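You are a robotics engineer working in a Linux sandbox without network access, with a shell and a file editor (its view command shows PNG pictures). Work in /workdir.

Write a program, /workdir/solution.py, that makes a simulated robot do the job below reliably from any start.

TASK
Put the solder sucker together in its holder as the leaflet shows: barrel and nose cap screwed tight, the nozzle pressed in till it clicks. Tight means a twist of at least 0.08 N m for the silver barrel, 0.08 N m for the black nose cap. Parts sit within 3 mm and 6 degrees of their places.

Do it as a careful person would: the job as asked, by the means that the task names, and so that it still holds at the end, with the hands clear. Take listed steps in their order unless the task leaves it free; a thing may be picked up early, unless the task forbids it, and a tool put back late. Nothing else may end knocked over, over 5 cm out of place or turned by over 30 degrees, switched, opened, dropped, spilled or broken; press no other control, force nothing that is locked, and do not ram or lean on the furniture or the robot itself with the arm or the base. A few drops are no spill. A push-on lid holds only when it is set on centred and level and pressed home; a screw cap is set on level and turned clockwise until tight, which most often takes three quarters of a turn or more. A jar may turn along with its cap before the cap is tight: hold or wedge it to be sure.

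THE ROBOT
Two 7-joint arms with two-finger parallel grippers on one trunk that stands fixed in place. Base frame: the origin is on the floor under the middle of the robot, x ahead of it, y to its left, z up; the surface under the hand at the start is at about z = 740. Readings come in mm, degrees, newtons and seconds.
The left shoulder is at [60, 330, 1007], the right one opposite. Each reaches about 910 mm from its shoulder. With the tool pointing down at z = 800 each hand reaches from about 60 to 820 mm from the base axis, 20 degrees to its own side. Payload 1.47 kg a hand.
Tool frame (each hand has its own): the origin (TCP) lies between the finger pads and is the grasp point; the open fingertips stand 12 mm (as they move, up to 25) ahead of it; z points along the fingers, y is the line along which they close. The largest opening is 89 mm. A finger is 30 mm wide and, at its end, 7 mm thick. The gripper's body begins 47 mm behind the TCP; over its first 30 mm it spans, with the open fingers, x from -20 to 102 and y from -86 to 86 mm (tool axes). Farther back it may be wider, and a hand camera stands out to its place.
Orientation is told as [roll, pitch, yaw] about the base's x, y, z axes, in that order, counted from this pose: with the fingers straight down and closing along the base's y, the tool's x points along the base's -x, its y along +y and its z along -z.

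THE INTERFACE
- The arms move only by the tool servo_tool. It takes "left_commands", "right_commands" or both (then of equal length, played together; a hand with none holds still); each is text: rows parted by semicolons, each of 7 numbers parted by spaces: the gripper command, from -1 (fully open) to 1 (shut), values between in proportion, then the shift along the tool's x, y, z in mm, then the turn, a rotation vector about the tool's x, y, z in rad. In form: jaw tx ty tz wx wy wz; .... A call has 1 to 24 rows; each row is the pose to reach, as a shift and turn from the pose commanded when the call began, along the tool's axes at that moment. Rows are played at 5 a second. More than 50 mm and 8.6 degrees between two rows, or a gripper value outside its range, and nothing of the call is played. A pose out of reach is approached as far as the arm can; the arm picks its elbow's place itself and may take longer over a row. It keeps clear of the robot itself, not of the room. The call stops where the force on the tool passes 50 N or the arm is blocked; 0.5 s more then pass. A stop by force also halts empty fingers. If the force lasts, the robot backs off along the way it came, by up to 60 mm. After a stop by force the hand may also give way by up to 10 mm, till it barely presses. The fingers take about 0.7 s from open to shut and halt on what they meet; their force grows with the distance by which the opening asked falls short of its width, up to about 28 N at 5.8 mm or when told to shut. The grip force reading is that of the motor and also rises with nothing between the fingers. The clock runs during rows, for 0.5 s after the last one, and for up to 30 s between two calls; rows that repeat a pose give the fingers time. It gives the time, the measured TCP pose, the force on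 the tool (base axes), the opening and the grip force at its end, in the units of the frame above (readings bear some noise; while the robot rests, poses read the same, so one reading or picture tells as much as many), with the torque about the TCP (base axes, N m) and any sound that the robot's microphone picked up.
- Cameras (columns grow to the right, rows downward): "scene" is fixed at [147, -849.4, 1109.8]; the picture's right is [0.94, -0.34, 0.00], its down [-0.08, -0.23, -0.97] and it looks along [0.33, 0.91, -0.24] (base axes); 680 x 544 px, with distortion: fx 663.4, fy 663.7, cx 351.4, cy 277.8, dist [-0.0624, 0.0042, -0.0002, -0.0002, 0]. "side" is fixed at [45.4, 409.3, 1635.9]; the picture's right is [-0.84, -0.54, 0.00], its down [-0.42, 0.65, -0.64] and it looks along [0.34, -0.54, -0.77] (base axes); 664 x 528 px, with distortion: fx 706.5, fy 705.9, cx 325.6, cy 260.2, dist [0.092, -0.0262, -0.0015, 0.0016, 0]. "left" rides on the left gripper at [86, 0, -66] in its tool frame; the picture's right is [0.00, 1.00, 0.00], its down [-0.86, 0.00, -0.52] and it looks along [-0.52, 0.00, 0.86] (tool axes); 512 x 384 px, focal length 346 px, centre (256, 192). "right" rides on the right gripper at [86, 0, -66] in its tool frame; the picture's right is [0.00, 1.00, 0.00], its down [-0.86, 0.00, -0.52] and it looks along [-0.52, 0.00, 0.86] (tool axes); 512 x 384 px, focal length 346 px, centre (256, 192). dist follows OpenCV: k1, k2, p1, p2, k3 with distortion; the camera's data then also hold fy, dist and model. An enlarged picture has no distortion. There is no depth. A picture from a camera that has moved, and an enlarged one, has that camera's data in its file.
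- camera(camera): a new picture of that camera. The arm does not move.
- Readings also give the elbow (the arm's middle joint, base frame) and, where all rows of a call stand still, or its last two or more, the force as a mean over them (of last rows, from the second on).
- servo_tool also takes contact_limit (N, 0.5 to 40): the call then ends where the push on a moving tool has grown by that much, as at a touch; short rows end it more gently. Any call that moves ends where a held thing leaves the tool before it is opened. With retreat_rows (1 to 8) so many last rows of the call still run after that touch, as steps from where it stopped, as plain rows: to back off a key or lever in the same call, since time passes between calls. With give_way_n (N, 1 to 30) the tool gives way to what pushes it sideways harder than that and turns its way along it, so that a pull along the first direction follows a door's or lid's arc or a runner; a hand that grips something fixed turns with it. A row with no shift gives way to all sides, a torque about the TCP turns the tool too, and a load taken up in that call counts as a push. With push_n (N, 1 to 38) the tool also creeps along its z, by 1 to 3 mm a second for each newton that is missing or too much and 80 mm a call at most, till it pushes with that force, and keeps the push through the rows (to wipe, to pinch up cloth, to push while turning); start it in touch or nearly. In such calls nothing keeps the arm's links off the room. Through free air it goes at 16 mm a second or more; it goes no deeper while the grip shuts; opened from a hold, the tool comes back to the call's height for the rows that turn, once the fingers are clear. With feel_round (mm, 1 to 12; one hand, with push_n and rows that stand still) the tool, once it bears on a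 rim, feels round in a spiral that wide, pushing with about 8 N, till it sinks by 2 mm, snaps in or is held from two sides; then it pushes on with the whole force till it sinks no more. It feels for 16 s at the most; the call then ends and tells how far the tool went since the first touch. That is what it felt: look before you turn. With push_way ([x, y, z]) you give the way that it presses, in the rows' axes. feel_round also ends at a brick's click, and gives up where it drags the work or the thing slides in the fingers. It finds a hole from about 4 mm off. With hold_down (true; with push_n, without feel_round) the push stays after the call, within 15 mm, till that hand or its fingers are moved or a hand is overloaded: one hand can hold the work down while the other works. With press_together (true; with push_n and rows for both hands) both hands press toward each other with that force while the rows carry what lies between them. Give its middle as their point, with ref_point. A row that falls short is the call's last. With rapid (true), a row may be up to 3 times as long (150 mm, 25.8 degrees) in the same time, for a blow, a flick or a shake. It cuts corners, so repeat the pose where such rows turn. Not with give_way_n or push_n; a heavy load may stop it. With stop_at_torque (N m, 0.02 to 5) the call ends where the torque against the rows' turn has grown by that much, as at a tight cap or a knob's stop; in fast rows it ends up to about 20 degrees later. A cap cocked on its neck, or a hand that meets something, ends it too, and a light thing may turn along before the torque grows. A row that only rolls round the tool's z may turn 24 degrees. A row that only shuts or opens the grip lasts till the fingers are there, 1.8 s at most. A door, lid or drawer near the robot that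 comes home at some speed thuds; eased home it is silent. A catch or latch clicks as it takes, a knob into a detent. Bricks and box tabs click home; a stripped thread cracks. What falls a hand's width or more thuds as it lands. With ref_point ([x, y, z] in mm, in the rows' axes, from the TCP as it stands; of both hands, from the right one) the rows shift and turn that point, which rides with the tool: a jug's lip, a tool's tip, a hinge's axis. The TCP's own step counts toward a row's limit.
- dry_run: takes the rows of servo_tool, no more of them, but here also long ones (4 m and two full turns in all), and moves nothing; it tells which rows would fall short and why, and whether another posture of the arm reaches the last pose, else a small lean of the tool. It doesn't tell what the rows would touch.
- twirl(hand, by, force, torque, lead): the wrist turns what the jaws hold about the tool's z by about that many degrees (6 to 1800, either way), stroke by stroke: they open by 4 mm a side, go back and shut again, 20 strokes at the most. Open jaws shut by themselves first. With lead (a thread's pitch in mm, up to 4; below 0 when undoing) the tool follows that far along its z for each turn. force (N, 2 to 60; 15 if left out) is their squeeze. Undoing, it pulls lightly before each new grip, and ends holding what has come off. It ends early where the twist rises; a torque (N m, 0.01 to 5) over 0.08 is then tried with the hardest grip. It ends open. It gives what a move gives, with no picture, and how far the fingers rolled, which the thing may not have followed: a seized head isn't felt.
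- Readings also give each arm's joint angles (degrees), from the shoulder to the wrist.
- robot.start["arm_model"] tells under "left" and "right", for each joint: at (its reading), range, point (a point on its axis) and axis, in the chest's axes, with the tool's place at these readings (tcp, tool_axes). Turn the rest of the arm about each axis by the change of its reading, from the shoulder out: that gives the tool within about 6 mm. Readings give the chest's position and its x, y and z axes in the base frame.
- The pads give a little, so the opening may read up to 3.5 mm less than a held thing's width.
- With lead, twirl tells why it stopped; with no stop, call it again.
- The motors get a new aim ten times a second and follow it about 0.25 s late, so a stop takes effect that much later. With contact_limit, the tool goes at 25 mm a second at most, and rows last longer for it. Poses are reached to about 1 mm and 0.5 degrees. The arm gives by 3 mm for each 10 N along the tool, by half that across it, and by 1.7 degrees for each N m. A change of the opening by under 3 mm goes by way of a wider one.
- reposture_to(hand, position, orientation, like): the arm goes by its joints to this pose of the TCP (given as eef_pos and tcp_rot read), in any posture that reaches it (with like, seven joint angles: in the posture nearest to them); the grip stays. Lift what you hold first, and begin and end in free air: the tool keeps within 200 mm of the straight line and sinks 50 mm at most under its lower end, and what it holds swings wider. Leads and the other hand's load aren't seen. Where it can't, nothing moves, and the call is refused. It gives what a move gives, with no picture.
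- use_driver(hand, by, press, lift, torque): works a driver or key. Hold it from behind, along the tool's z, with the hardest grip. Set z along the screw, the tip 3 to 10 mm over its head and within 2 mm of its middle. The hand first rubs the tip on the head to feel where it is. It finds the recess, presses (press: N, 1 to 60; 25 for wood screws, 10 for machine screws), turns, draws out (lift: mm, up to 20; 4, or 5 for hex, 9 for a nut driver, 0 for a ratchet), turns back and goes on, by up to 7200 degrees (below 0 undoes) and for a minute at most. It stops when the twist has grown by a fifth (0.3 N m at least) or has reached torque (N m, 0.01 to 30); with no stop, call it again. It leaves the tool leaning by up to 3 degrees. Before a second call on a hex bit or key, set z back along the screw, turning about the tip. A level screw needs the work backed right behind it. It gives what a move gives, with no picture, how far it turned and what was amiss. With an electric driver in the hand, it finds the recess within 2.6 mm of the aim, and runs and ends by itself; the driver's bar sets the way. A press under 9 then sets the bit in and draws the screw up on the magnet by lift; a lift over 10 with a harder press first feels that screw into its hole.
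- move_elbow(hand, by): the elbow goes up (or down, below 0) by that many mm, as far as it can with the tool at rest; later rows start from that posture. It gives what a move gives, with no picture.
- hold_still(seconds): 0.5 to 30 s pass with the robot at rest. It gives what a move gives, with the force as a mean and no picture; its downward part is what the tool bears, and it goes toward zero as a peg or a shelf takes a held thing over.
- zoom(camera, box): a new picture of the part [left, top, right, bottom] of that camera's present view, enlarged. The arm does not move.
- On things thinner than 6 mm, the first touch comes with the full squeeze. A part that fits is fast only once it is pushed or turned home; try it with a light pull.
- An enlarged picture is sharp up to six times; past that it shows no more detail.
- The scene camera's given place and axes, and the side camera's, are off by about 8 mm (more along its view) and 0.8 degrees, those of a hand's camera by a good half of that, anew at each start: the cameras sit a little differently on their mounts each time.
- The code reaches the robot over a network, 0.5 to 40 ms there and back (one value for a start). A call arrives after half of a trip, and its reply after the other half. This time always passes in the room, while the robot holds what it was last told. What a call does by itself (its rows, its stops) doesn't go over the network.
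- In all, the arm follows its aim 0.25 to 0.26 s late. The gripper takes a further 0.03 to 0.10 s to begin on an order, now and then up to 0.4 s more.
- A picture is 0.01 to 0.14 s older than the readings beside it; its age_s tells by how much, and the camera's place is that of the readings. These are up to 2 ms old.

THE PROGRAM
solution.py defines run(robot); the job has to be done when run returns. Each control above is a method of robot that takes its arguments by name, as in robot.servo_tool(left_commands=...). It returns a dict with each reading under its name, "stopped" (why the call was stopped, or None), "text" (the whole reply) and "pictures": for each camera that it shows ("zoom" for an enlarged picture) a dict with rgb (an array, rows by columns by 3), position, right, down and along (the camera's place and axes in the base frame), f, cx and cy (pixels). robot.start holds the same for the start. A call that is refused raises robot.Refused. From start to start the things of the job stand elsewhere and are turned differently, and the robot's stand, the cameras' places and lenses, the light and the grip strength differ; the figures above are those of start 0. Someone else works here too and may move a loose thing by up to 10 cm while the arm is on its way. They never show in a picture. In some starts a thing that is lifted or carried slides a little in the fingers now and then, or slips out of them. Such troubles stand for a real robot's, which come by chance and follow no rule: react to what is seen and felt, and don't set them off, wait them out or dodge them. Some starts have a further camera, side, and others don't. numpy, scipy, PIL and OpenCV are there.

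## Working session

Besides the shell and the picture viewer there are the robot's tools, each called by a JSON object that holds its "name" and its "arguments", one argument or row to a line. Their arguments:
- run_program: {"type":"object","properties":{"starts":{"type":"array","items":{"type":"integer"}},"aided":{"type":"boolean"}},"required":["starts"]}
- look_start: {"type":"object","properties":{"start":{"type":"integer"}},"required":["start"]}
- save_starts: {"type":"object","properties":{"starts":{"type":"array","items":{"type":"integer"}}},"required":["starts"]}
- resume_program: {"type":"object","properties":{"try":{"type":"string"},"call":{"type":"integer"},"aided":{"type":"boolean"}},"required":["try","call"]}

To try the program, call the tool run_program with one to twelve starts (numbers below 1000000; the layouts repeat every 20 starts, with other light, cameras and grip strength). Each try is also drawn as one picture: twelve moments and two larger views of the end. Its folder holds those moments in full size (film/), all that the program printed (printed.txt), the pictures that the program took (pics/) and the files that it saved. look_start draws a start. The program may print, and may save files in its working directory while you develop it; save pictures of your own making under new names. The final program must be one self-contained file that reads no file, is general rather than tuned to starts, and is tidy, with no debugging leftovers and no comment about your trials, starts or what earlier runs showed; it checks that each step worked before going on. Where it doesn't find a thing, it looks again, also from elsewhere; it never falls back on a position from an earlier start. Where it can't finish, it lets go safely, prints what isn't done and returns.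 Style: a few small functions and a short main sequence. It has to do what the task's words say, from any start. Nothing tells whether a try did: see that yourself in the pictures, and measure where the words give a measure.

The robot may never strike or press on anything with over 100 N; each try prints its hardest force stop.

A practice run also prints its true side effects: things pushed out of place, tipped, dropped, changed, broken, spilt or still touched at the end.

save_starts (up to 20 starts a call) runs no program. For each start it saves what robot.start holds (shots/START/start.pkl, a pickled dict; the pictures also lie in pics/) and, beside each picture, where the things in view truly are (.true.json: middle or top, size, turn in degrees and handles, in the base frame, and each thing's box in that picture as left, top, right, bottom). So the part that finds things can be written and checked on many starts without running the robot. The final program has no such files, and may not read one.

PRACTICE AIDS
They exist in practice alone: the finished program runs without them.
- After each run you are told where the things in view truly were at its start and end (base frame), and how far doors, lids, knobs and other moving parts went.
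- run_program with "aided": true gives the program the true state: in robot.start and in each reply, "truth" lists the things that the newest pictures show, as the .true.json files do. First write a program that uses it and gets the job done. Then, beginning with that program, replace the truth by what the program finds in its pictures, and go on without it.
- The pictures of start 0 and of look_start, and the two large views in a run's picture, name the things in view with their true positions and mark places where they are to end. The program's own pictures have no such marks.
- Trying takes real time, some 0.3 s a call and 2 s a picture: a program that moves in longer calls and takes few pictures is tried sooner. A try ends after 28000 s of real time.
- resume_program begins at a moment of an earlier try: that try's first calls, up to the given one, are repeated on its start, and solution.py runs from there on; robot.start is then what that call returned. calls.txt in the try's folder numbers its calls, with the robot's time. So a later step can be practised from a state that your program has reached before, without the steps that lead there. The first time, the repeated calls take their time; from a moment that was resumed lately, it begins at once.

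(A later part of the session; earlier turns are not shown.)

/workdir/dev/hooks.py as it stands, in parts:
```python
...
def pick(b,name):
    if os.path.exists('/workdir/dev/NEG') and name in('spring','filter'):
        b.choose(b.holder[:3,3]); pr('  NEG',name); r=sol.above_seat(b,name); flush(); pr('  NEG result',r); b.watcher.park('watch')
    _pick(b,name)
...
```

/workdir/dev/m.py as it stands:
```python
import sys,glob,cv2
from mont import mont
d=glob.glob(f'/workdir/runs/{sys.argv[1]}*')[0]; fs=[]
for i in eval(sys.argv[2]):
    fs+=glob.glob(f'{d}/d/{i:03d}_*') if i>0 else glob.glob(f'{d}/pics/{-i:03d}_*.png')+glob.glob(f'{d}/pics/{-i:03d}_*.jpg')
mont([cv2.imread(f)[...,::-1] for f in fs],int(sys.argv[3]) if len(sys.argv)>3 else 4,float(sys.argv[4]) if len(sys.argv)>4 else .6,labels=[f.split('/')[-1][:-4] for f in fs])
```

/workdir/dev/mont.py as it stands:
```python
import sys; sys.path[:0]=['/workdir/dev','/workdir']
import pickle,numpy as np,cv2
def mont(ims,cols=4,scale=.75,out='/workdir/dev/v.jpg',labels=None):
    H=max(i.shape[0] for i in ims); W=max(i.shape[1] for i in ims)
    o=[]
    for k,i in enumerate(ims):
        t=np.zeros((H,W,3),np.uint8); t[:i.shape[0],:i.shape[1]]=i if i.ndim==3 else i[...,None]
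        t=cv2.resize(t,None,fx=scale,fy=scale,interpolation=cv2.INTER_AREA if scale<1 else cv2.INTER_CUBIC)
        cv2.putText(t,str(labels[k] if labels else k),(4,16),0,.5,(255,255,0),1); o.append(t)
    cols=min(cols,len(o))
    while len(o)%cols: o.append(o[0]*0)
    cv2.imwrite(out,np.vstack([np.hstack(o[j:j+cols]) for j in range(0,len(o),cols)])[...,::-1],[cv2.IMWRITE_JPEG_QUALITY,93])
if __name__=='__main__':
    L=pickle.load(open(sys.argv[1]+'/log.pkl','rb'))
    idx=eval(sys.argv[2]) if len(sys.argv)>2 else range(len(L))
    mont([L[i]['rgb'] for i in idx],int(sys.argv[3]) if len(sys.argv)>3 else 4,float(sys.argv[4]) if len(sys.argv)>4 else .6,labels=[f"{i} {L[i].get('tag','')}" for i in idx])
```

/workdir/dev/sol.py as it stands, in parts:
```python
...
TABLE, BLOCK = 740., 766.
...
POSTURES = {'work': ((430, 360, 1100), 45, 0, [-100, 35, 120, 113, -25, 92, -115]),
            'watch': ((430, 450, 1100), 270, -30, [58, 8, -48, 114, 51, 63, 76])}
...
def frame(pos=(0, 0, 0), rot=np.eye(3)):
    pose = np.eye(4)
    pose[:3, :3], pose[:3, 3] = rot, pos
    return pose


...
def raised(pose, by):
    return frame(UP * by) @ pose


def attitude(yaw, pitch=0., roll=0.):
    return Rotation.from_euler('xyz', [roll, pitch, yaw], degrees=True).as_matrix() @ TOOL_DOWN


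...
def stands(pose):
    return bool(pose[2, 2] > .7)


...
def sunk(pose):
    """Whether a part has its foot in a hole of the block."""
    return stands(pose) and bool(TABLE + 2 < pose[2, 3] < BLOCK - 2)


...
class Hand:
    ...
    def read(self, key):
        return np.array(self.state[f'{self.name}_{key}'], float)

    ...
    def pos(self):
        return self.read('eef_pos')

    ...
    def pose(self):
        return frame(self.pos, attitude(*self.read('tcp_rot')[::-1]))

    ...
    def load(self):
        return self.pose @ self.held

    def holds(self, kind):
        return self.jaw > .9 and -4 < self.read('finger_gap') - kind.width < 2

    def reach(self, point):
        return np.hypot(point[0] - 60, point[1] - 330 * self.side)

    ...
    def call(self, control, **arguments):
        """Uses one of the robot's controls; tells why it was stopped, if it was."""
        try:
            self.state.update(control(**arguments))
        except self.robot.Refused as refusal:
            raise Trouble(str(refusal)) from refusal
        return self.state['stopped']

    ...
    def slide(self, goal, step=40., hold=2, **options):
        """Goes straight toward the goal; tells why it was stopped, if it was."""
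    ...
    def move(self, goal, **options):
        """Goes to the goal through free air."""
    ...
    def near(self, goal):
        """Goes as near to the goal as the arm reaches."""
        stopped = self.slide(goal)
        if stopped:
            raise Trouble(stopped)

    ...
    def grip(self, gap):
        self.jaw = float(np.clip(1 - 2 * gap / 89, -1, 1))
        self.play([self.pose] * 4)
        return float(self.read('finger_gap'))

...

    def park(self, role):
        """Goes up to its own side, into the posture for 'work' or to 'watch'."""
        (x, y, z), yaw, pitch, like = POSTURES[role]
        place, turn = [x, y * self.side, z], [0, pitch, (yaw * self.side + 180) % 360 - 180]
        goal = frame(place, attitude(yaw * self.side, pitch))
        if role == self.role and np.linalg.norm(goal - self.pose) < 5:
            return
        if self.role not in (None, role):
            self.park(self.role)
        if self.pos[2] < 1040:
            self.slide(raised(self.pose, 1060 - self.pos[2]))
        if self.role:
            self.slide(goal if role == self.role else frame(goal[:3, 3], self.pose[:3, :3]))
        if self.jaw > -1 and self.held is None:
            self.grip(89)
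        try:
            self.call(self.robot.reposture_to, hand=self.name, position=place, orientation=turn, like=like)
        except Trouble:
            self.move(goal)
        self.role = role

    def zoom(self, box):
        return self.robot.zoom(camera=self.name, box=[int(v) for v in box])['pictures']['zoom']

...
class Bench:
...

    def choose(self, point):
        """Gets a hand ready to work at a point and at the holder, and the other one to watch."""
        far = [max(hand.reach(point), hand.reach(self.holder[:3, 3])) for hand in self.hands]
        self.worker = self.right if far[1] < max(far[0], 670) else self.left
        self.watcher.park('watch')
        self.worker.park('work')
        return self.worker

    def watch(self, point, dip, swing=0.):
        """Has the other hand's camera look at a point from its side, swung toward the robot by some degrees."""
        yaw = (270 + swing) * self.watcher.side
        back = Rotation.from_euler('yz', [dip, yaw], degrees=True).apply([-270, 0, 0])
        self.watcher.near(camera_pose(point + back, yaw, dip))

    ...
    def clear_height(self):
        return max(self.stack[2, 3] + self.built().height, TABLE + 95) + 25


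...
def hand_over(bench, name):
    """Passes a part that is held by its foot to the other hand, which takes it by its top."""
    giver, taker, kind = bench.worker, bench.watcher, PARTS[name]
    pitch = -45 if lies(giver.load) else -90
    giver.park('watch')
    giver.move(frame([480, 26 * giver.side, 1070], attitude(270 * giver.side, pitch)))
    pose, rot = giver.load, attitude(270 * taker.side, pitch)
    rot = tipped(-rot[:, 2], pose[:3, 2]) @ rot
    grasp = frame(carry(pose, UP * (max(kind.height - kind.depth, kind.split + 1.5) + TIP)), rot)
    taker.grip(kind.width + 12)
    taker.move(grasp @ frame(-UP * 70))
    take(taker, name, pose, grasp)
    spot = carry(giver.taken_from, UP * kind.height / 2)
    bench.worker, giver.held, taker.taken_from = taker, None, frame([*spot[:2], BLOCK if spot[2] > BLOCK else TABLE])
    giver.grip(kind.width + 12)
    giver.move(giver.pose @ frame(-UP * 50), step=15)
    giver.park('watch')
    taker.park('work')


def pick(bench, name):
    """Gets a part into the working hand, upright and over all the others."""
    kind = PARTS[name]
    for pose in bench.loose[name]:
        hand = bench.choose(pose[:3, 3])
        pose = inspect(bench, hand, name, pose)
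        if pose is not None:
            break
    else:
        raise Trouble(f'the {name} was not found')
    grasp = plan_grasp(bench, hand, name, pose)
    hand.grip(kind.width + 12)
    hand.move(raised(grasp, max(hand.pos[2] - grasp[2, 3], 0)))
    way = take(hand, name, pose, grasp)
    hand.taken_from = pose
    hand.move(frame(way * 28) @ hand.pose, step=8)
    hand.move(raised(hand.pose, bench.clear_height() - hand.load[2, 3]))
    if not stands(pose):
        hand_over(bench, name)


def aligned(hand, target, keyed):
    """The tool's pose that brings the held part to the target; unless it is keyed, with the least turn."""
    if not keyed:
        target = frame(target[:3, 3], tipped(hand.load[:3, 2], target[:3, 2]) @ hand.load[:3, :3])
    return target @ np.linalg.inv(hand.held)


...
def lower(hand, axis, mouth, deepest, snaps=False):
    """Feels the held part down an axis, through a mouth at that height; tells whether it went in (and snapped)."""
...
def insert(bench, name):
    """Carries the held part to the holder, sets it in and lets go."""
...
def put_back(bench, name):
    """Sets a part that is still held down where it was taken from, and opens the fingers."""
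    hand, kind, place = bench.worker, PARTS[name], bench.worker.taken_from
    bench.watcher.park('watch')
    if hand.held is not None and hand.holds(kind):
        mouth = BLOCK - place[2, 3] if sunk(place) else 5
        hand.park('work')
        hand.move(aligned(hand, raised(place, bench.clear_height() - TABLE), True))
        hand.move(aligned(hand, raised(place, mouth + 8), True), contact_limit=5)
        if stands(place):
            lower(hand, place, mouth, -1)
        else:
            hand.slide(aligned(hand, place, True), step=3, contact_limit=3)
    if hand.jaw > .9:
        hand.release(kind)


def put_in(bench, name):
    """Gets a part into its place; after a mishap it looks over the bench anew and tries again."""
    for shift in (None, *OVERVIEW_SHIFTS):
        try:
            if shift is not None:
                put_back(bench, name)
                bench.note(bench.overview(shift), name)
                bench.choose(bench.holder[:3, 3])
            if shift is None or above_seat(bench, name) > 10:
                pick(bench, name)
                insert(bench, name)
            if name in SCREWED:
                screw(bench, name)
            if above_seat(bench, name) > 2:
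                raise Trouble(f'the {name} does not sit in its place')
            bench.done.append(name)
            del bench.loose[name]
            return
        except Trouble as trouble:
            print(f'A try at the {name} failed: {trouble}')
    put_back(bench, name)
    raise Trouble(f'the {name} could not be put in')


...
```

{"name": "run_program", "arguments": {
  "starts": [3,5,11,14],
  "aided": true
}}

```text
start 3: the program ran to its end; ended at 1459 s after 786 calls; force stops 0; side effects: none; picture: runs/028_start3/film.png
truly, at the start (base frame, mm): blue sucker handle middle [559.0, 71.0, 789.0], turned -88.0 degrees; brass piston middle [557.0, 162.0, 783.0], turned -88.0 degrees; steel spring middle [378.0, 103.0, 760.0], turned -175.0 degrees; yellow filter middle [524.0, 150.0, 771.0], turned -110.0 degrees; silver barrel middle [493.0, 225.0, 777.0], turned 142.0 degrees; black nose cap middle [506.0, 56.0, 774.0], turned 1.0 degrees; white nozzle middle [446.0, 65.0, 774.0], turned -88.0 degrees; silver heat sink middle [495.0, -290.0, 750.0], turned -95.0 degrees; sucker parts block middle [503.0, 115.0, 753.0], turned -88.0 degrees; yellow taped transformer middle [375.0, -290.0, 754.0], turned -84.0 degrees; leaflet middle [807.0, -3.0, 873.0], turned -90.0 degrees; brown flat box left side middle [451.0, -376.0, 741.0], turned to 0.0 degrees (shut 90.0, open 0.0); brown flat box left back ear middle [543.0, -376.0, 741.0], turned to 0.0 degrees (shut 90.0, open 0.0); brown flat box left front ear middle [357.0, -376.0, 741.0], turned to -0.0 degrees (shut 90.0, open 0.0); brown flat box left lid wing middle [632.0, -386.0, 741.0], turned to 0.0 degrees (shut 90.0, open 0.0)
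truly, at the end (base frame, mm): blue sucker handle middle [484.0, 0.0, 792.0], turned -91.0 degrees; brass piston middle [436.0, 308.0, 746.0], turned 95.0 degrees; steel spring middle [378.0, 103.0, 760.0], turned -175.0 degrees; yellow filter middle [524.0, 150.0, 771.0], turned -110.0 degrees; silver barrel middle [493.0, 225.0, 777.0], turned 142.0 degrees; black nose cap middle [506.0, 56.0, 774.0], turned 1.0 degrees; white nozzle middle [446.0, 65.0, 774.0], turned -88.0 degrees; brown flat box middle [451.0, -490.0, 741.0], turned -90.0 degrees; brown flat box left side middle [451.0, -376.0, 741.0], turned to 0.0 degrees (shut 90.0, open 0.0); brown flat box front wall middle [360.0, -490.0, 741.0], turned to -0.0 degrees (shut 90.0, open 0.0); brown flat box left front ear middle [357.0, -376.0, 741.0], turned to -0.0 degrees (shut 90.0, open 0.0); brown flat box wall top middle [334.0, -490.0, 741.0], turned to -0.0 degrees (shut 90.0, open 0.0); brown flat box back wall middle [543.0, -490.0, 741.0], turned to -0.0 degrees (shut 90.0, open 0.0); brown flat box inner wall middle [308.0, -490.0, 741.0], turned to 0.0 degrees (shut 90.0, open 0.0); brown flat box left back ear middle [543.0, -376.0, 741.0], turned to 0.0 degrees (shut 90.0, open 0.0); yellow taped transformer middle [375.0, -290.0, 754.0], turned -84.0 degrees
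truly, parts that move: brown flat box left side turns from 90 (shut) to 0 (open) degrees: 0 at the start, 0 to 0 on the way, 0 at the end; brown flat box left back ear turns from 90 (shut) to 0 (open) degrees: 0 at the start, 0 to 0 on the way, 0 at the end; brown flat box left front ear turns from 90 (shut) to 0 (open) degrees: -0 at the start, -0 to -0 on the way, -0 at the end; brown flat box left lid wing turns from 90 (shut) to 0 (open) degrees: 0 at the start, 0 to 0 on the way, 0 at the end; brown flat box front wall turns from 90 (shut) to 0 (open) degrees: -0 at the start, -0 to -0 on the way, -0 at the end; brown flat box wall top turns from 90 (shut) to 0 (open) degrees: -0 at the start, -0 to -0 on the way, -0 at the end; brown flat box back wall turns from 90 (shut) to 0 (open) degrees: -0 at the start, -0 to -0 on the way, -0 at the end; brown flat box inner wall turns from 90 (shut) to 0 (open) degrees: 0 at the start, 0 to 0 on the way, 0 at the end
A try at the piston failed: the left hand did not get to [555. 159. 863.]: stopped in row 6 (left hand): the held thing left the tool; the commanded pose is now the measured one
A try at the piston failed: sabotage
A try at the piston failed: the piston is not in the fingers
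A try at the piston failed: the piston was not found
A try at the piston failed: the piston was not found
A try at the piston failed: the piston was not found
Not put in: piston, barrel, spring, filter, cap, nozzle; the piston could not be put in

start 5: the program ran to its end; ended at 1101 s after 587 calls; force stops 0; side effects: none; picture: runs/028_start5/film.png
truly, at the start (base frame, mm): blue sucker handle middle [513.0, 30.0, 789.0], turned -106.0 degrees; brass piston middle [539.0, 116.0, 783.0], turned -106.0 degrees; steel spring middle [561.0, -64.0, 760.0], turned -165.0 degrees; yellow filter middle [422.0, 163.0, 771.0], turned 164.0 degrees; silver barrel middle [680.0, 63.0, 777.0], turned -53.0 degrees; black nose cap middle [538.0, 70.0, 774.0], turned -18.0 degrees; white nozzle middle [404.0, 59.0, 774.0], turned -106.0 degrees; sucker parts block middle [473.0, 89.0, 753.0], turned -106.0 degrees; yellow taped transformer middle [425.0, -390.0, 754.0], turned -84.0 degrees
truly, at the end (base frame, mm): blue sucker handle middle [533.0, -100.0, 792.0], turned -90.0 degrees; brass piston middle [535.0, -100.0, 814.0], turned -106.0 degrees; steel spring middle [436.0, 9.0, 747.0], turned -87.0 degrees; yellow filter middle [422.0, 163.0, 771.0], turned 164.0 degrees; silver barrel middle [535.0, -100.0, 866.0], turned -53.0 degrees; black nose cap middle [539.0, 70.0, 774.0], turned -18.0 degrees; white nozzle middle [404.0, 59.0, 774.0], turned -106.0 degrees; yellow taped transformer middle [425.0, -390.0, 754.0], turned -84.0 degrees; silver heat sink middle [545.0, -390.0, 750.0], turned -95.0 degrees; brown flat box left front ear middle [407.0, -476.0, 741.0], turned to -0.0 degrees (shut 90.0, open 0.0); brown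 flat box left side middle [501.0, -476.0, 741.0], turned to 0.0 degrees (shut 90.0, open 0.0); brown flat box left back ear middle [593.0, -476.0, 741.0], turned to 0.0 degrees (shut 90.0, open 0.0); brown flat box front wall middle [410.0, -590.0, 741.0], turned to -0.0 degrees (shut 90.0, open 0.0); brown flat box wall top middle [384.0, -590.0, 741.0], turned to -0.0 degrees (shut 90.0, open 0.0); brown flat box inner wall middle [358.0, -590.0, 741.0], turned to 0.0 degrees (shut 90.0, open 0.0); brown flat box middle [502.0, -590.0, 741.0], turned -90.0 degrees
truly, parts that move: brown flat box left front ear turns from 90 (shut) to 0 (open) degrees: -0 at the start, -0 to -0 on the way, -0 at the end; brown flat box left side turns from 90 (shut) to 0 (open) degrees: 0 at the start, 0 to 0 on the way, 0 at the end; brown flat box left back ear turns from 90 (shut) to 0 (open) degrees: 0 at the start, 0 to 0 on the way, 0 at the end; brown flat box front wall turns from 90 (shut) to 0 (open) degrees: -0 at the start, -0 to -0 on the way, -0 at the end; brown flat box wall top turns from 90 (shut) to 0 (open) degrees: -0 at the start, -0 to -0 on the way, -0 at the end; brown flat box inner wall turns from 90 (shut) to 0 (open) degrees: 0 at the start, 0 to 0 on the way, 0 at the end; brown flat box left lid wing turns from 90 (shut) to 0 (open) degrees: 0 at the start, 0 to 0 on the way, 0 at the end
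A try at the spring failed: sabotage
A try at the spring failed: the fingers closed to 0.1 mm on the spring
Not put in: spring, filter, cap, nozzle; the spring could not be put in

start 11: the program ran to its end; ended at 661 s after 382 calls; force stops 0; side effects: pu barrel is still touched; picture: runs/028_start11/film.png
truly, at the start (base frame, mm): blue sucker handle middle [402.0, -84.0, 789.0], turned -59.0 degrees; brass piston middle [356.0, -6.0, 783.0], turned -59.0 degrees; steel spring middle [489.0, 21.0, 760.0], turned 136.0 degrees; yellow filter middle [268.0, -46.0, 771.0], turned 131.0 degrees; silver barrel middle [546.0, -229.0, 777.0], turned 93.0 degrees; black nose cap middle [289.0, -86.0, 774.0], turned -123.0 degrees; white nozzle middle [307.0, -144.0, 774.0], turned -59.0 degrees; silver heat sink middle [445.0, -490.0, 750.0], turned -95.0 degrees; brown flat box left back ear middle [493.0, -576.0, 741.0], turned to 0.0 degrees (shut 90.0, open 0.0); yellow taped transformer middle [325.0, -490.0, 754.0], turned -84.0 degrees; brown flat box left side middle [402.0, -576.0, 741.0], turned to 0.0 degrees (shut 90.0, open 0.0); brown flat box left lid wing middle [583.0, -586.0, 741.0], turned to 0.0 degrees (shut 90.0, open 0.0); sucker parts block middle [331.0, -73.0, 753.0], turned -59.0 degrees; leaflet middle [712.0, -239.0, 873.0], turned -90.0 degrees; brown flat box left front ear middle [307.0, -576.0, 741.0], turned to -0.0 degrees (shut 90.0, open 0.0); brown flat box back wall middle [493.0, -690.0, 741.0], turned to -0.0 degrees (shut 90.0, open 0.0)
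truly, at the end (base frame, mm): blue sucker handle middle [433.0, -200.0, 792.0], turned -90.0 degrees; brass piston middle [435.0, -201.0, 814.0], turned -58.0 degrees; steel spring middle [489.0, 21.0, 760.0], turned 136.0 degrees; yellow filter middle [268.0, -46.0, 771.0], turned 131.0 degrees; silver barrel middle [428.0, 359.0, 1062.0], turned 91.0 degrees; black nose cap middle [289.0, -86.0, 774.0], turned -123.0 degrees; white nozzle middle [307.0, -144.0, 774.0], turned -59.0 degrees; silver heat sink middle [445.0, -490.0, 750.0], turned -95.0 degrees; yellow taped transformer middle [325.0, -490.0, 754.0], turned -84.0 degrees; brown flat box left side middle [402.0, -576.0, 741.0], turned to 0.0 degrees (shut 90.0, open 0.0); brown flat box left back ear middle [493.0, -576.0, 741.0], turned to 0.0 degrees (shut 90.0, open 0.0); brown flat box left front ear middle [307.0, -576.0, 741.0], turned to -0.0 degrees (shut 90.0, open 0.0); brown flat box left lid wing middle [583.0, -586.0, 741.0], turned to 0.0 degrees (shut 90.0, open 0.0); brown flat box middle [402.0, -690.0, 741.0], turned -90.0 degrees; brown flat box back wall middle [493.0, -690.0, 741.0], turned to -0.0 degrees (shut 90.0, open 0.0); leaflet middle [714.0, -239.0, 873.0], turned -90.0 degrees
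truly, parts that move: brown flat box left back ear turns from 90 (shut) to 0 (open) degrees: 0 at the start, 0 to 0 on the way, 0 at the end; brown flat box left side turns from 90 (shut) to 0 (open) degrees: 0 at the start, 0 to 0 on the way, 0 at the end; brown flat box left lid wing turns from 90 (shut) to 0 (open) degrees: 0 at the start, 0 to 0 on the way, 0 at the end; brown flat box left front ear turns from 90 (shut) to 0 (open) degrees: -0 at the start, -0 to -0 on the way, -0 at the end; brown flat box back wall turns from 90 (shut) to 0 (open) degrees: -0 at the start, -0 to -0 on the way, -0 at the end
A try at the barrel failed: sabotage
A try at the barrel failed: the left hand did not get to [ 435. -200. 1100.]: out of reach
A try at the barrel failed: the left hand did not get to [ 561. -165.  951.]: out of reach
A try at the barrel failed: the left hand did not get to [ 561. -165.  951.]: out of reach
A try at the barrel failed: the left hand did not get to [ 561. -165.  951.]: out of reach
A try at the barrel failed: the left hand did not get to [ 561. -165.  951.]: out of reach
Not put in: barrel, spring, filter, cap, nozzle; the left hand did not get to [ 561. -165.  951.]: out of reach

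start 14: the program ran to its end; ended at 1167 s after 618 calls; force stops 0; side effects: none; picture: runs/028_start14/film.png
truly, at the start (base frame, mm): blue sucker handle middle [543.0, 66.0, 789.0], turned -85.0 degrees; brass piston middle [536.0, 156.0, 783.0], turned -85.0 degrees; steel spring middle [587.0, -14.0, 760.0], turned 8.0 degrees; yellow filter middle [537.0, 120.0, 771.0], turned 21.0 degrees; silver barrel middle [339.0, 78.0, 777.0], turned -135.0 degrees; black nose cap middle [427.0, 101.0, 774.0], turned -85.0 degrees; white nozzle middle [431.0, 54.0, 774.0], turned -85.0 degrees; sucker parts block middle [484.0, 107.0, 753.0], turned -85.0 degrees; yellow taped transformer middle [375.0, -340.0, 754.0], turned -84.0 degrees; silver heat sink middle [495.0, -340.0, 750.0], turned -95.0 degrees
truly, at the end (base frame, mm): blue sucker handle middle [501.0, -210.0, 750.0], turned 74.0 degrees; brass piston middle [536.0, 156.0, 783.0], turned -85.0 degrees; steel spring middle [587.0, -14.0, 760.0], turned 8.0 degrees; yellow filter middle [537.0, 120.0, 771.0], turned 21.0 degrees; silver barrel middle [339.0, 78.0, 777.0], turned -135.0 degrees; black nose cap middle [427.0, 101.0, 774.0], turned -85.0 degrees; white nozzle middle [431.0, 54.0, 774.0], turned -85.0 degrees; yellow taped transformer middle [375.0, -340.0, 754.0], turned -84.0 degrees; silver heat sink middle [495.0, -340.0, 750.0], turned -95.0 degrees; brown flat box left side middle [451.0, -426.0, 741.0], turned to 0.0 degrees (shut 90.0, open 0.0); brown flat box left front ear middle [357.0, -426.0, 741.0], turned to -0.0 degrees (shut 90.0, open 0.0); brown flat box left back ear middle [543.0, -426.0, 741.0], turned to 0.0 degrees (shut 90.0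, open 0.0); brown flat box middle [452.0, -540.0, 741.0], turned -90.0 degrees; brown flat box front wall middle [360.0, -540.0, 741.0], turned to -0.0 degrees (shut 90.0, open 0.0); brown flat box wall top middle [334.0, -540.0, 741.0], turned to -0.0 degrees (shut 90.0, open 0.0); brown flat box back wall middle [543.0, -540.0, 741.0], turned to -0.0 degrees (shut 90.0, open 0.0)
truly, parts that move: brown flat box left side turns from 90 (shut) to 0 (open) degrees: 0 at the start, 0 to 0 on the way, 0 at the end; brown flat box left front ear turns from 90 (shut) to 0 (open) degrees: -0 at the start, -0 to -0 on the way, -0 at the end; brown flat box left back ear turns from 90 (shut) to 0 (open) degrees: 0 at the start, 0 to 0 on the way, 0 at the end; brown flat box back wall turns from 90 (shut) to 0 (open) degrees: -0 at the start, -0 to -0 on the way, -0 at the end; brown flat box left lid wing turns from 90 (shut) to 0 (open) degrees: 0 at the start, 0 to 0 on the way, 0 at the end; brown flat box inner wall turns from 90 (shut) to 0 (open) degrees: 0 at the start, 0 to 0 on the way, 0 at the end; brown flat box front wall turns from 90 (shut) to 0 (open) degrees: -0 at the start, -0 to -0 on the way, -0 at the end; brown flat box wall top turns from 90 (shut) to 0 (open) degrees: -0 at the start, -0 to -0 on the way, -0 at the end
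A try at the handle failed: sabotage
A try at the handle failed: the fingers closed to 24.2 mm on the handle
A try at the handle failed: the fingers closed to 24.3 mm on the handle
A try at the handle failed: the fingers closed to 23.9 mm on the handle
A try at the handle failed: the fingers closed to 24.1 mm on the handle
A try at the handle failed: the fingers closed to 24.0 mm on the handle
Not put in: handle, piston, barrel, spring, filter, cap, nozzle; the handle could not be put in
```

```bash
cd /workdir; for k in 3 5; do echo == $k; sed -n '/A try/,$p' runs/028_start$k/o.txt | grep -v '^\[' | grep -v "search\|loose" | cut -c1-230 | head -22; done
```

```text
== 3
>> A try at the piston failed: the left hand did not get to [555. 159. 863.]: stopped in row 6 (left hand): the held thing left the tool; the commanded pose is now the measured one
  note piston 53 s
  fit piston 0.09 foot [484.53   0.23 766.35] axis [-0.06 -0.17] yaw -1.1 | moved [-0.35  0.13 -9.5 ] top [-0.43 -0.1  -9.5 ] pics [14, 15]
  fit piston 0.45 foot [557.81 162.01 745.06] axis [-5.08  5.3 ] yaw 0.2 | moved [ 6.81 -7.49  0.06] top [ 0.06 -0.46 -0.56] pics [16, 17]
  SABOTAGE piston lay
>> A try at the piston failed: sabotage
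  note piston 55 s
  fit piston 0.12 foot [483.7   -1.65 769.43] axis [0.71 0.63] yaw -1.4 | moved [-1.17 -1.76 -6.41] top [-0.23 -0.91 -6.42] pics [18, 19]
  fit piston 0.23 foot [ 467.11 -117.87  737.03] axis [-56.03   2.41] yaw -1.2 | moved [-10.57  -5.37   0.39] top [ 4.96 -2.17 -1.28] pics [20, 21, 22]
  fit piston 0.09 foot [ 406.82 -112.26  745.3 ] axis [-2.52  4.59] yaw 0.1 | moved [ 1.32 -7.26  0.3 ] top [-2.02 -1.18 -0.02] pics [23, 24]
  fit piston 0.07 foot [ 405.4  -112.11  740.05] axis [0.4  2.64] yaw -0.0 | moved [-0.1  -5.61  0.05] top [ 0.43 -2.1  -0.03] pics [25, 26]
  fit piston 0.09 foot [ 408.29 -110.93  766.16] axis [0.65 4.3 ] yaw -0.0 | moved [ 1.29 -7.43  0.16] top [ 2.16 -1.73 -0.06] pics [27, 28]
  fit piston 0.42 foot [ 388.33 -180.15  741.52] axis [ 7.72 56.5 ] yaw -97.5 | moved [-6.08 -3.85 -8.01] top [ 1.35 -3.22 -8.38] pics [29, 30, 31]
  REFUSED reposture_to right [0, -30, 90]
#369 t661.8 reposture_to left n1 {'position': [430, 360, 1100], 'orientation': [0, 0, 45]} -> [519.6, 292.2, 1067.1] [0.1, -6.0, 77.8] F[0.9, 4.0, -0.6] T[-0.38, 0.1, 0.05] gap 0.0 22.8 heard: thud stopped (left hand): the held th
  fit piston 0.11 foot [486.76   0.34 855.12] axis [-0.85 -1.63] yaw -0.1 | moved [4.45 2.41 3.  ] top [ 3.46 -0.    2.95] pics [32, 33, 34]
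>> A try at the piston failed: the piston is not in the fingers
  note piston 63 s
  fit piston 0.11 foot [485.36  -0.6  766.63] axis [0.3  0.67] yaw -1.3 | moved [ 0.48 -0.69 -9.21] top [ 0.87  0.2  -9.22] pics [35, 36]
  fit piston 0.23 foot [482.3  297.15 772.92] axis [-57.24  -0.2 ] yaw -179.9 | moved [-0.68  1.65 -2.8 ] top [-4.06  1.39 -2.87] pics [37, 38, 39]
  fit piston 0.09 foot [405.62 291.13 745.26] axis [-3.34 -0.83] yaw -0.0 | moved [3.12 1.63 0.26] top [-1.31  0.53  0.12] pics [40, 41]
  fit piston 0.12 foot [401.75 297.64 739.96] axis [-0.96 -3.19] yaw -0.0 | moved [-0.75  6.64 -0.04] top [-2.02  2.41 -0.17] pics [42, 43]
== 5
>> A try at the spring failed: sabotage
  note spring 31 s
  fit stack 0.36 foot [533.65 -98.03 747.63] axis [ 0.5  -0.62] yaw 0.2 | moved [-1.05  1.2   0.  ] top [-1.05  1.2   0.  ] pics [34]
-1.5682926 -2.0182004 
;   fit spring 0.33 foot [360.1  -46.71 744.31] axis [57.01  4.16] yaw -174.3 | moved [-2.54 -0.98 -1.45] top [ 0.22  1.13 -1.6 ] pics [35, 36, 37]
>> A try at the spring failed: the fingers closed to 0.1 mm on the spring
  note spring 38 s
  fit stack 0.36 foot [533.77 -97.92 747.63] axis [ 0.5  -0.62] yaw 0.2 | moved [-0.93  1.31  0.  ] top [-0.93  1.31  0.  ] pics [38]
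-1.6993864 -2.0207672 
;   fit spring 0.41 foot [455.98   9.61 746.16] axis [-57.19  -3.37] yaw -174.7 | moved [-0.69 -1.77  1.1 ] top [-1.47  0.89  1.  ] pics [39, 40, 41]
#420 t787.0 servo_tool right n7 {'contact_limit': 4} -> [445.4, 8.4, 791.2] [0.0, 1.3, -176.6] F[-0.6, 0.9, -0.2] T[0.0, 0.0, 0.02] gap 25.6 0.0 stopped in row 7 (right hand): the force on the tool changed by as much as was asked;
>> A try at the spring failed: the right hand did not get to [446.   9. 789.]: stopped in row 7 (right hand): the force on the tool changed by as much as was asked; the commanded pose now lies on the row's line, as far along as th
  note spring 35 s
  fit stack 0.37 foot [533.79 -97.76 747.63] axis [ 0.5  -0.62] yaw 0.2 | moved [-0.91  1.47  0.  ] top [-0.91  1.47  0.  ] pics [42]
-1.6427131 -1.9505942 
;   fit spring 0.36 foot [456.11   9.87 746.36] axis [-57.19  -3.32] yaw -174.7 | moved [-0.49 -1.72 -0.56] top [-1.2   0.98 -0.66] pics [43, 44, 45]
#475 t892.6 servo_tool right n7 {'contact_limit': 4} -> [446.6, 10.4, 791.2] [0.1, 1.1, -176.7] F[0.1, -0.7, 0.8] T[0.01, 0.05, 0.0] gap 25.1 0.1 stopped in row 6 (right hand): the force on the tool changed by as much as was asked
>> A try at the spring failed: the right hand did not get to [446.   9. 789.]: stopped in row 6 (right hand): the force on the tool changed by as much as was asked; the commanded pose now lies on the row's line, as far along as th
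#482 t910.8 servo_tool left n10 {} -> [530.6, 142.5, 1100.8] [-0.4, 28.2, 0.8] F[-0.2, -0.8, -0.7] T[0.02, -0.01, -0.02] gap 89.0 0.1 
#483 t913.4 servo_tool right n10 {} -> [528.9, -128.7, 1101.1] [0.2, 28.2, -1.6] F[0.4, 0.4, 0.4] T[0.02, -0.04, 0.02] gap 88.8 0.1 
  note spring 39 s
  fit stack 0.37 foot [533.56 -97.73 747.63] axis [ 0.5  -0.62] yaw 0.2 | moved [-1.14  1.51  0.  ] top [-1.14  1.51  0.  ] pics [46]
```

```bash
cd /workdir; python dev/m.py 028_start5 "[35,36,37,39,40,41]" 3 0.6; grep -n -B9 -A1 "gap 0\.1 " runs/028_start5/c.txt | head -14 | cut -c1-200; grep -n -B4 "the held th" runs/028_start3/c.txt | tail -16 | cut -c1-250
```

```text
256-#353 t660.6 servo_tool right n20 {} -> [385.7, -45.2, 953.9] [0.1, 0.1, -52.8] F[-0.1, -0.3, -0.5] T[0.0, 0.02, 0.01] gap 88.9 0.1  [-97.3, 8.2, 140.0, 126.0, -6.0, 60.3, -81.3]
257-#355 t663.3 servo_tool right n11 {} -> [384.8, -43.5, 953.7] [0.1, 0.0, 7.1] F[0.1, -0.5, 0.8] T[-0.02, 0.0, 0.0] gap 88.9 0.1  [-90.5, 8.9, 133.7, 125.9, -7.2, 60.4, -140.0]
258-#357 t666.3 servo_tool right n4 {} -> [384.5, -43.9, 953.7] [0.1, 0.0, 7.1] F[0.5, 0.4, -0.5] T[0.03, 0.0, -0.02] gap 25.5 0.0  [-90.5, 9.0, 133.7, 126.0, -7.4, 60.4, -139.9]
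259-#358 t667.4 servo_tool right n3 {} -> [367.3, -46.6, 953.7] [-0.2, -4.0, 4.3] F[0.7, -0.3, 0.5] T[-0.01, 0.01, 0.04] gap 25.5 0.0  [-94.1, 14.5, 140.4, 131.5, -14.3, 57.7, -129.8]
260-#359 t674.9 servo_tool right n7 {'contact_limit': 4} -> [365.9, -45.1, 787.1] [0.2, -3.8, 4.2] F[0.1, -0.3, 0.1] T[0.0, 0.0, 0.01] gap 25.5 0.0  [-94.3, -10.8, 139.4, 142.3, 10.3, 26.9, -147.5]
261-#360 t676.0 servo_tool right n3 {} -> [366.6, -46.3, 788.0] [0.2, -3.8, 4.2] F[0.7, 0.4, -0.5] T[-0.06, 0.01, -0.01] gap 25.5 0.0  [-94.4, -10.6, 139.2, 142.4, 10.2, 26.9, -147.6]
262-#361 t677.8 servo_tool right n3 {'contact_limit': 4} -> [367.1, -46.1, 767.3] [-0.3, -4.0, 4.2] F[-0.4, -0.4, 0.2] T[0.03, -0.01, -0.03] gap 25.5 0.0  [-96.1, -15.0, 142.0, 142.1, 15.5, 24.1, -151
263-#362 t678.9 servo_tool right n3 {} -> [367.6, -45.9, 766.6] [-0.3, -4.0, 4.2] F[0.1, -0.1, -0.6] T[0.0, 0.0, 0.02] gap 25.5 0.1  [-96.2, -15.2, 142.2, 142.0, 15.8, 24.0, -151.3]
264-#363 t680.4 servo_tool right n4 {} -> [367.6, -45.9, 766.6] [-0.3, -4.0, 4.2] F[-0.4, 0.0, 0.1] T[0.02, -0.03, -0.02] gap 10.9 0.1  [-96.2, -15.2, 142.2, 142.0, 15.8, 24.0, -151.3]
265:#364 t681.9 servo_tool right n4 {} -> [367.6, -45.9, 766.6] [-0.3, -4.0, 4.2] F[-0.5, -0.2, 0.2] T[-0.03, -0.01, 0.01] gap 0.1 22.4  [-96.2, -15.2, 142.2, 142.0, 15.8, 24.0, -151.3]
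266-#365 t683.6 servo_tool right n4 {} -> [367.6, -45.9, 766.6] [-0.3, -4.0, 4.2] F[-0.4, -0.3, 0.1] T[0.01, -0.06, -0.03] gap 26.3 0.0  [-96.2, -15.2, 142.2, 142.0, 15.8, 24.0, -151.3]
107-#158 t283.1 servo_tool left n3 {} -> [556.8, 159.6, 833.9] [2.3, -0.3, -0.1] F[0.5, -1.0, -0.8] T[0.02, -0.01, -0.01] gap 26.7 0.0  [-37.9, 43.3, 67.7, 110.3, -48.8, 61.9, -128.5]
108-#159 t284.3 servo_tool left n3 {} -> [555.3, 160.2, 834.8] [2.3, -0.3, -0.1] F[0.3, 0.1, -0.2] T[-0.03, -0.01, 0.02] gap 26.7 0.1  [-38.2, 43.0, 68.0, 110.6, -48.7, 61.8, -128.5]
109-#160 t285.8 servo_tool left n4 {} -> [555.3, 160.2, 834.8] [2.3, -0.3, -0.1] F[-0.4, -0.8, -0.1] T[0.02, -0.02, 0.01] gap 15.2 8.1  [-38.2, 43.0, 68.0, 110.6, -48.7, 61.8, -128.5]
110-#161 t287.3 servo_tool left n4 {} -> [555.3, 160.2, 834.8] [2.3, -0.3, -0.1] F[-0.2, -0.2, 0.7] T[0.05, -0.02, -0.02] gap 15.2 26.1  [-38.2, 43.0, 68.0, 110.6, -48.7, 61.8, -128.5]
111:#162 t289.4 servo_tool left n6 {} -> [554.9, 159.2, 862.3] [2.3, -0.3, -0.2] F[0.7, -0.4, 0.5] T[0.02, 0.0, 0.0] gap 0.2 21.1 stopped in row 6 (left hand): the held thing left the tool; the commanded pose is now the measured one [-39.8, 40.7, 70.
--
248-#365 t652.5 reposture_to right n1 {'position': [430, -450, 1100], 'orientation': [0, -30, 90]} -> [430.0, -449.9, 1100.2] [0.2, -30.0, 89.9] F[-0.2, -0.5, -0.4] T[0.01, 0.03, -0.01] gap 88.6 0.0  [22.1, -10.5, -50.6, 104.5, 18.4, 96.4, 62.8]
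249-#366 t655.6 servo_tool left n13 {} -> [429.3, 448.7, 1098.6] [0.1, -29.8, -90.3] F[0.2, -0.9, 0.2] T[-0.01, 0.01, -0.02] gap 14.7 25.6  [19.8, -10.7, -48.3, 105.2, 18.5, 95.9, 62.4]
250-#367 t656.3 reposture_to left n1 {'position': [430, 450, 1100], 'orientation': [0, -30, -90]} -> [429.7, 450.0, 1100.3] [0.2, -29.9, -90.3] F[0.0, 0.2, -1.3] T[0.03, -0.01, 0.0] gap 14.7 25.0  [19.8, -10.3, -48.5, 104.6, 18.7, 96.3, 62.2]
251-#368 t657.9 servo_tool left n5 {} -> [427.3, 360.2, 1100.9] [0.1, -30.1, -90.1] F[0.9, -0.3, -0.6] T[-0.01, -0.03, 0.01] gap 14.7 24.7  [23.2, -20.6, -37.9, 114.7, 16.9, 88.6, 76.4]
252:#369 t661.8 reposture_to left n1 {'position': [430, 360, 1100], 'orientation': [0, 0, 45]} -> [519.6, 292.2, 1067.1] [0.1, -6.0, 77.8] F[0.9, 4.0, -0.6] T[-0.38, 0.1, 0.05] gap 0.0 22.8 heard: thud stopped (left hand): the held thing left the too
```

View /workdir/dev/v.jpg

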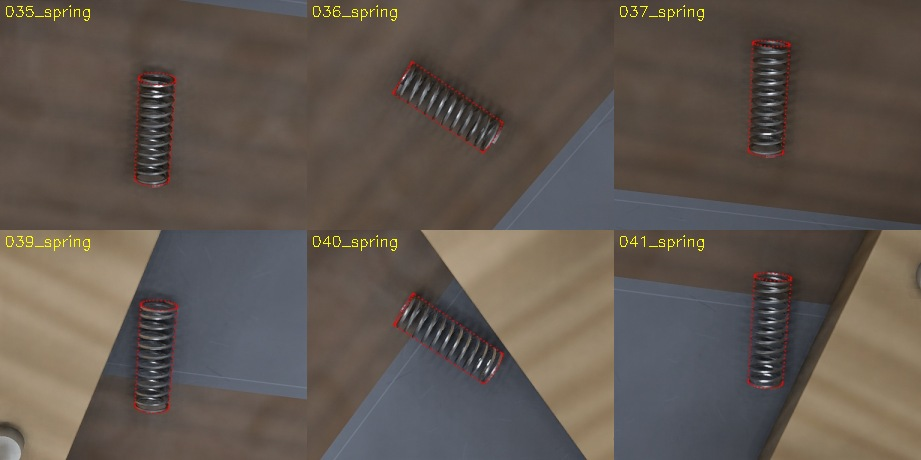

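```bash
cd /workdir; python - <<'E'
s=open('dev/sol.py').read()
def rep(old,new):
    global s
    assert s.count(old)==1,(s.count(old),old)
    s=s.replace(old,new)
rep("self.jaw > .9 and -4 < self.read('finger_gap') - kind.width < 2","self.jaw > .9 and abs(self.read('finger_gap') - kind.width) < 4")
rep('''    def choose(self, point):
        """Gets a hand ready to work at a point and at the holder, and the other one to watch."""
        far = [max(hand.reach(point), hand.reach(self.holder[:3, 3])) for hand in self.hands]
''','''    def choose(self, pose):
        """Gets one hand ready to fetch from a pose and the other to watch, or to take over a fallen part."""
        inserters = self.hands if stands(pose) else self.hands[::-1]
        far = [max(a.reach(pose[:3, 3]), b.reach(self.holder[:3, 3])) for a, b in zip(self.hands, inserters)]
''')
rep("hand = bench.choose(pose[:3, 3])","hand = bench.choose(pose)")
rep("bench.choose(bench.holder[:3, 3])","bench.choose(bench.holder)")
a=s.index("    def park(self, role):"); b=s.index("    def zoom(self, box):")
s=s[:a]+'''    def park(self, role):
        """Goes up to its own side, to 'work' or to 'watch' from there; an empty hand takes that role's posture."""
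        (x, y, z), yaw, pitch, like = POSTURES[role]
        place, turn = [x, y * self.side, z], [0, pitch, (yaw * self.side + 180) % 360 - 180]
        goal = frame(place, attitude(yaw * self.side, pitch))
        if role == self.role and np.linalg.norm(goal - self.pose) < 5:
            return
        if self.role not in (None, role):
            self.park(self.role)
        if self.pos[2] < 1040:
            self.slide(raised(self.pose, 1060 - self.pos[2]))
        if self.role:
            self.slide(goal if role == self.role else frame(place, self.pose[:3, :3]))
        if self.held is None:
            if self.jaw > -1:
                self.grip(89)
            with suppress(Trouble):
                self.call(self.robot.reposture_to, hand=self.name, position=place, orientation=turn, like=like)
        if np.linalg.norm(goal - self.pose) > 5 or np.linalg.norm((goal - self.pose)[:3, :3]) > .1:
            self.move(goal)
        self.role = role

'''+s[b:]
rep('''    giver.park('watch')
    taker.park('work')
''','''    giver.park('watch')
    taker.park('work')
    taker.move(raised(taker.pose, bench.clear_height() - taker.load[2, 3]))
''')
rep('''        hand.move(aligned(hand, raised(place, bench.clear_height() - TABLE), True))
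        hand.move(aligned(hand, raised(place, mouth + 8), True), contact_limit=5)
        if stands(place):
            lower(hand, place, mouth, -1)
        else:
            hand.slide(aligned(hand, place, True), step=3, contact_limit=3)
''','''        hand.near(aligned(hand, raised(place, bench.clear_height() - TABLE), True))
        hand.slide(aligned(hand, raised(place, mouth + 8), True), contact_limit=5)
        if not (sunk(place) and lower(hand, place, mouth, -1)):
            hand.slide(raised(hand.pose, place[2, 3] - hand.load[2, 3] - 1), step=3, contact_limit=3)
''')
rep("mouth = BLOCK - place[2, 3] if sunk(place) else 5","mouth = (BLOCK - place[2, 3]) * sunk(place)")
open('dev/sol.py','w').write(s)
E
sed -i 's/b.choose(b.holder\[:3,3\])/b.choose(b.holder)/' dev/hooks.py; python -c "import sys; sys.path.insert(0,'dev'); import sol"; grep -n -A18 "^def put_back" dev/sol.py
```

```text
948:def put_back(bench, name):
949-    """Sets a part that is still held down where it was taken from, and opens the fingers."""
950-    hand, kind, place = bench.worker, PARTS[name], bench.worker.taken_from
951-    bench.watcher.park('watch')
952-    if hand.held is not None and hand.holds(kind):
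953-        mouth = (BLOCK - place[2, 3]) * sunk(place)
954-        hand.park('work')
955-        hand.near(aligned(hand, raised(place, bench.clear_height() - TABLE), True))
956-        hand.slide(aligned(hand, raised(place, mouth + 8), True), contact_limit=5)
957-        if not (sunk(place) and lower(hand, place, mouth, -1)):
958-            hand.slide(raised(hand.pose, place[2, 3] - hand.load[2, 3] - 1), step=3, contact_limit=3)
959-    if hand.jaw > .9:
960-        hand.release(kind)
961-
962-
963-def put_in(bench, name):
964-    """Gets a part into its place; after a mishap it looks over the bench anew and tries again."""
965-    for shift in (None, *OVERVIEW_SHIFTS):
966-        try:
```

```bash
cd /workdir; cp dev/x_slip.py solution.py; echo "{3:dict(piston='lay',spring='lay',cap='lay'),5:dict(spring='lay',filter='lay',nozzle='lay'),11:dict(barrel='lay',filter='lay',cap='lay'),14:dict(handle='lay',nozzle='lay')}" > dev/plan.txt
```

```text
(no output)
```

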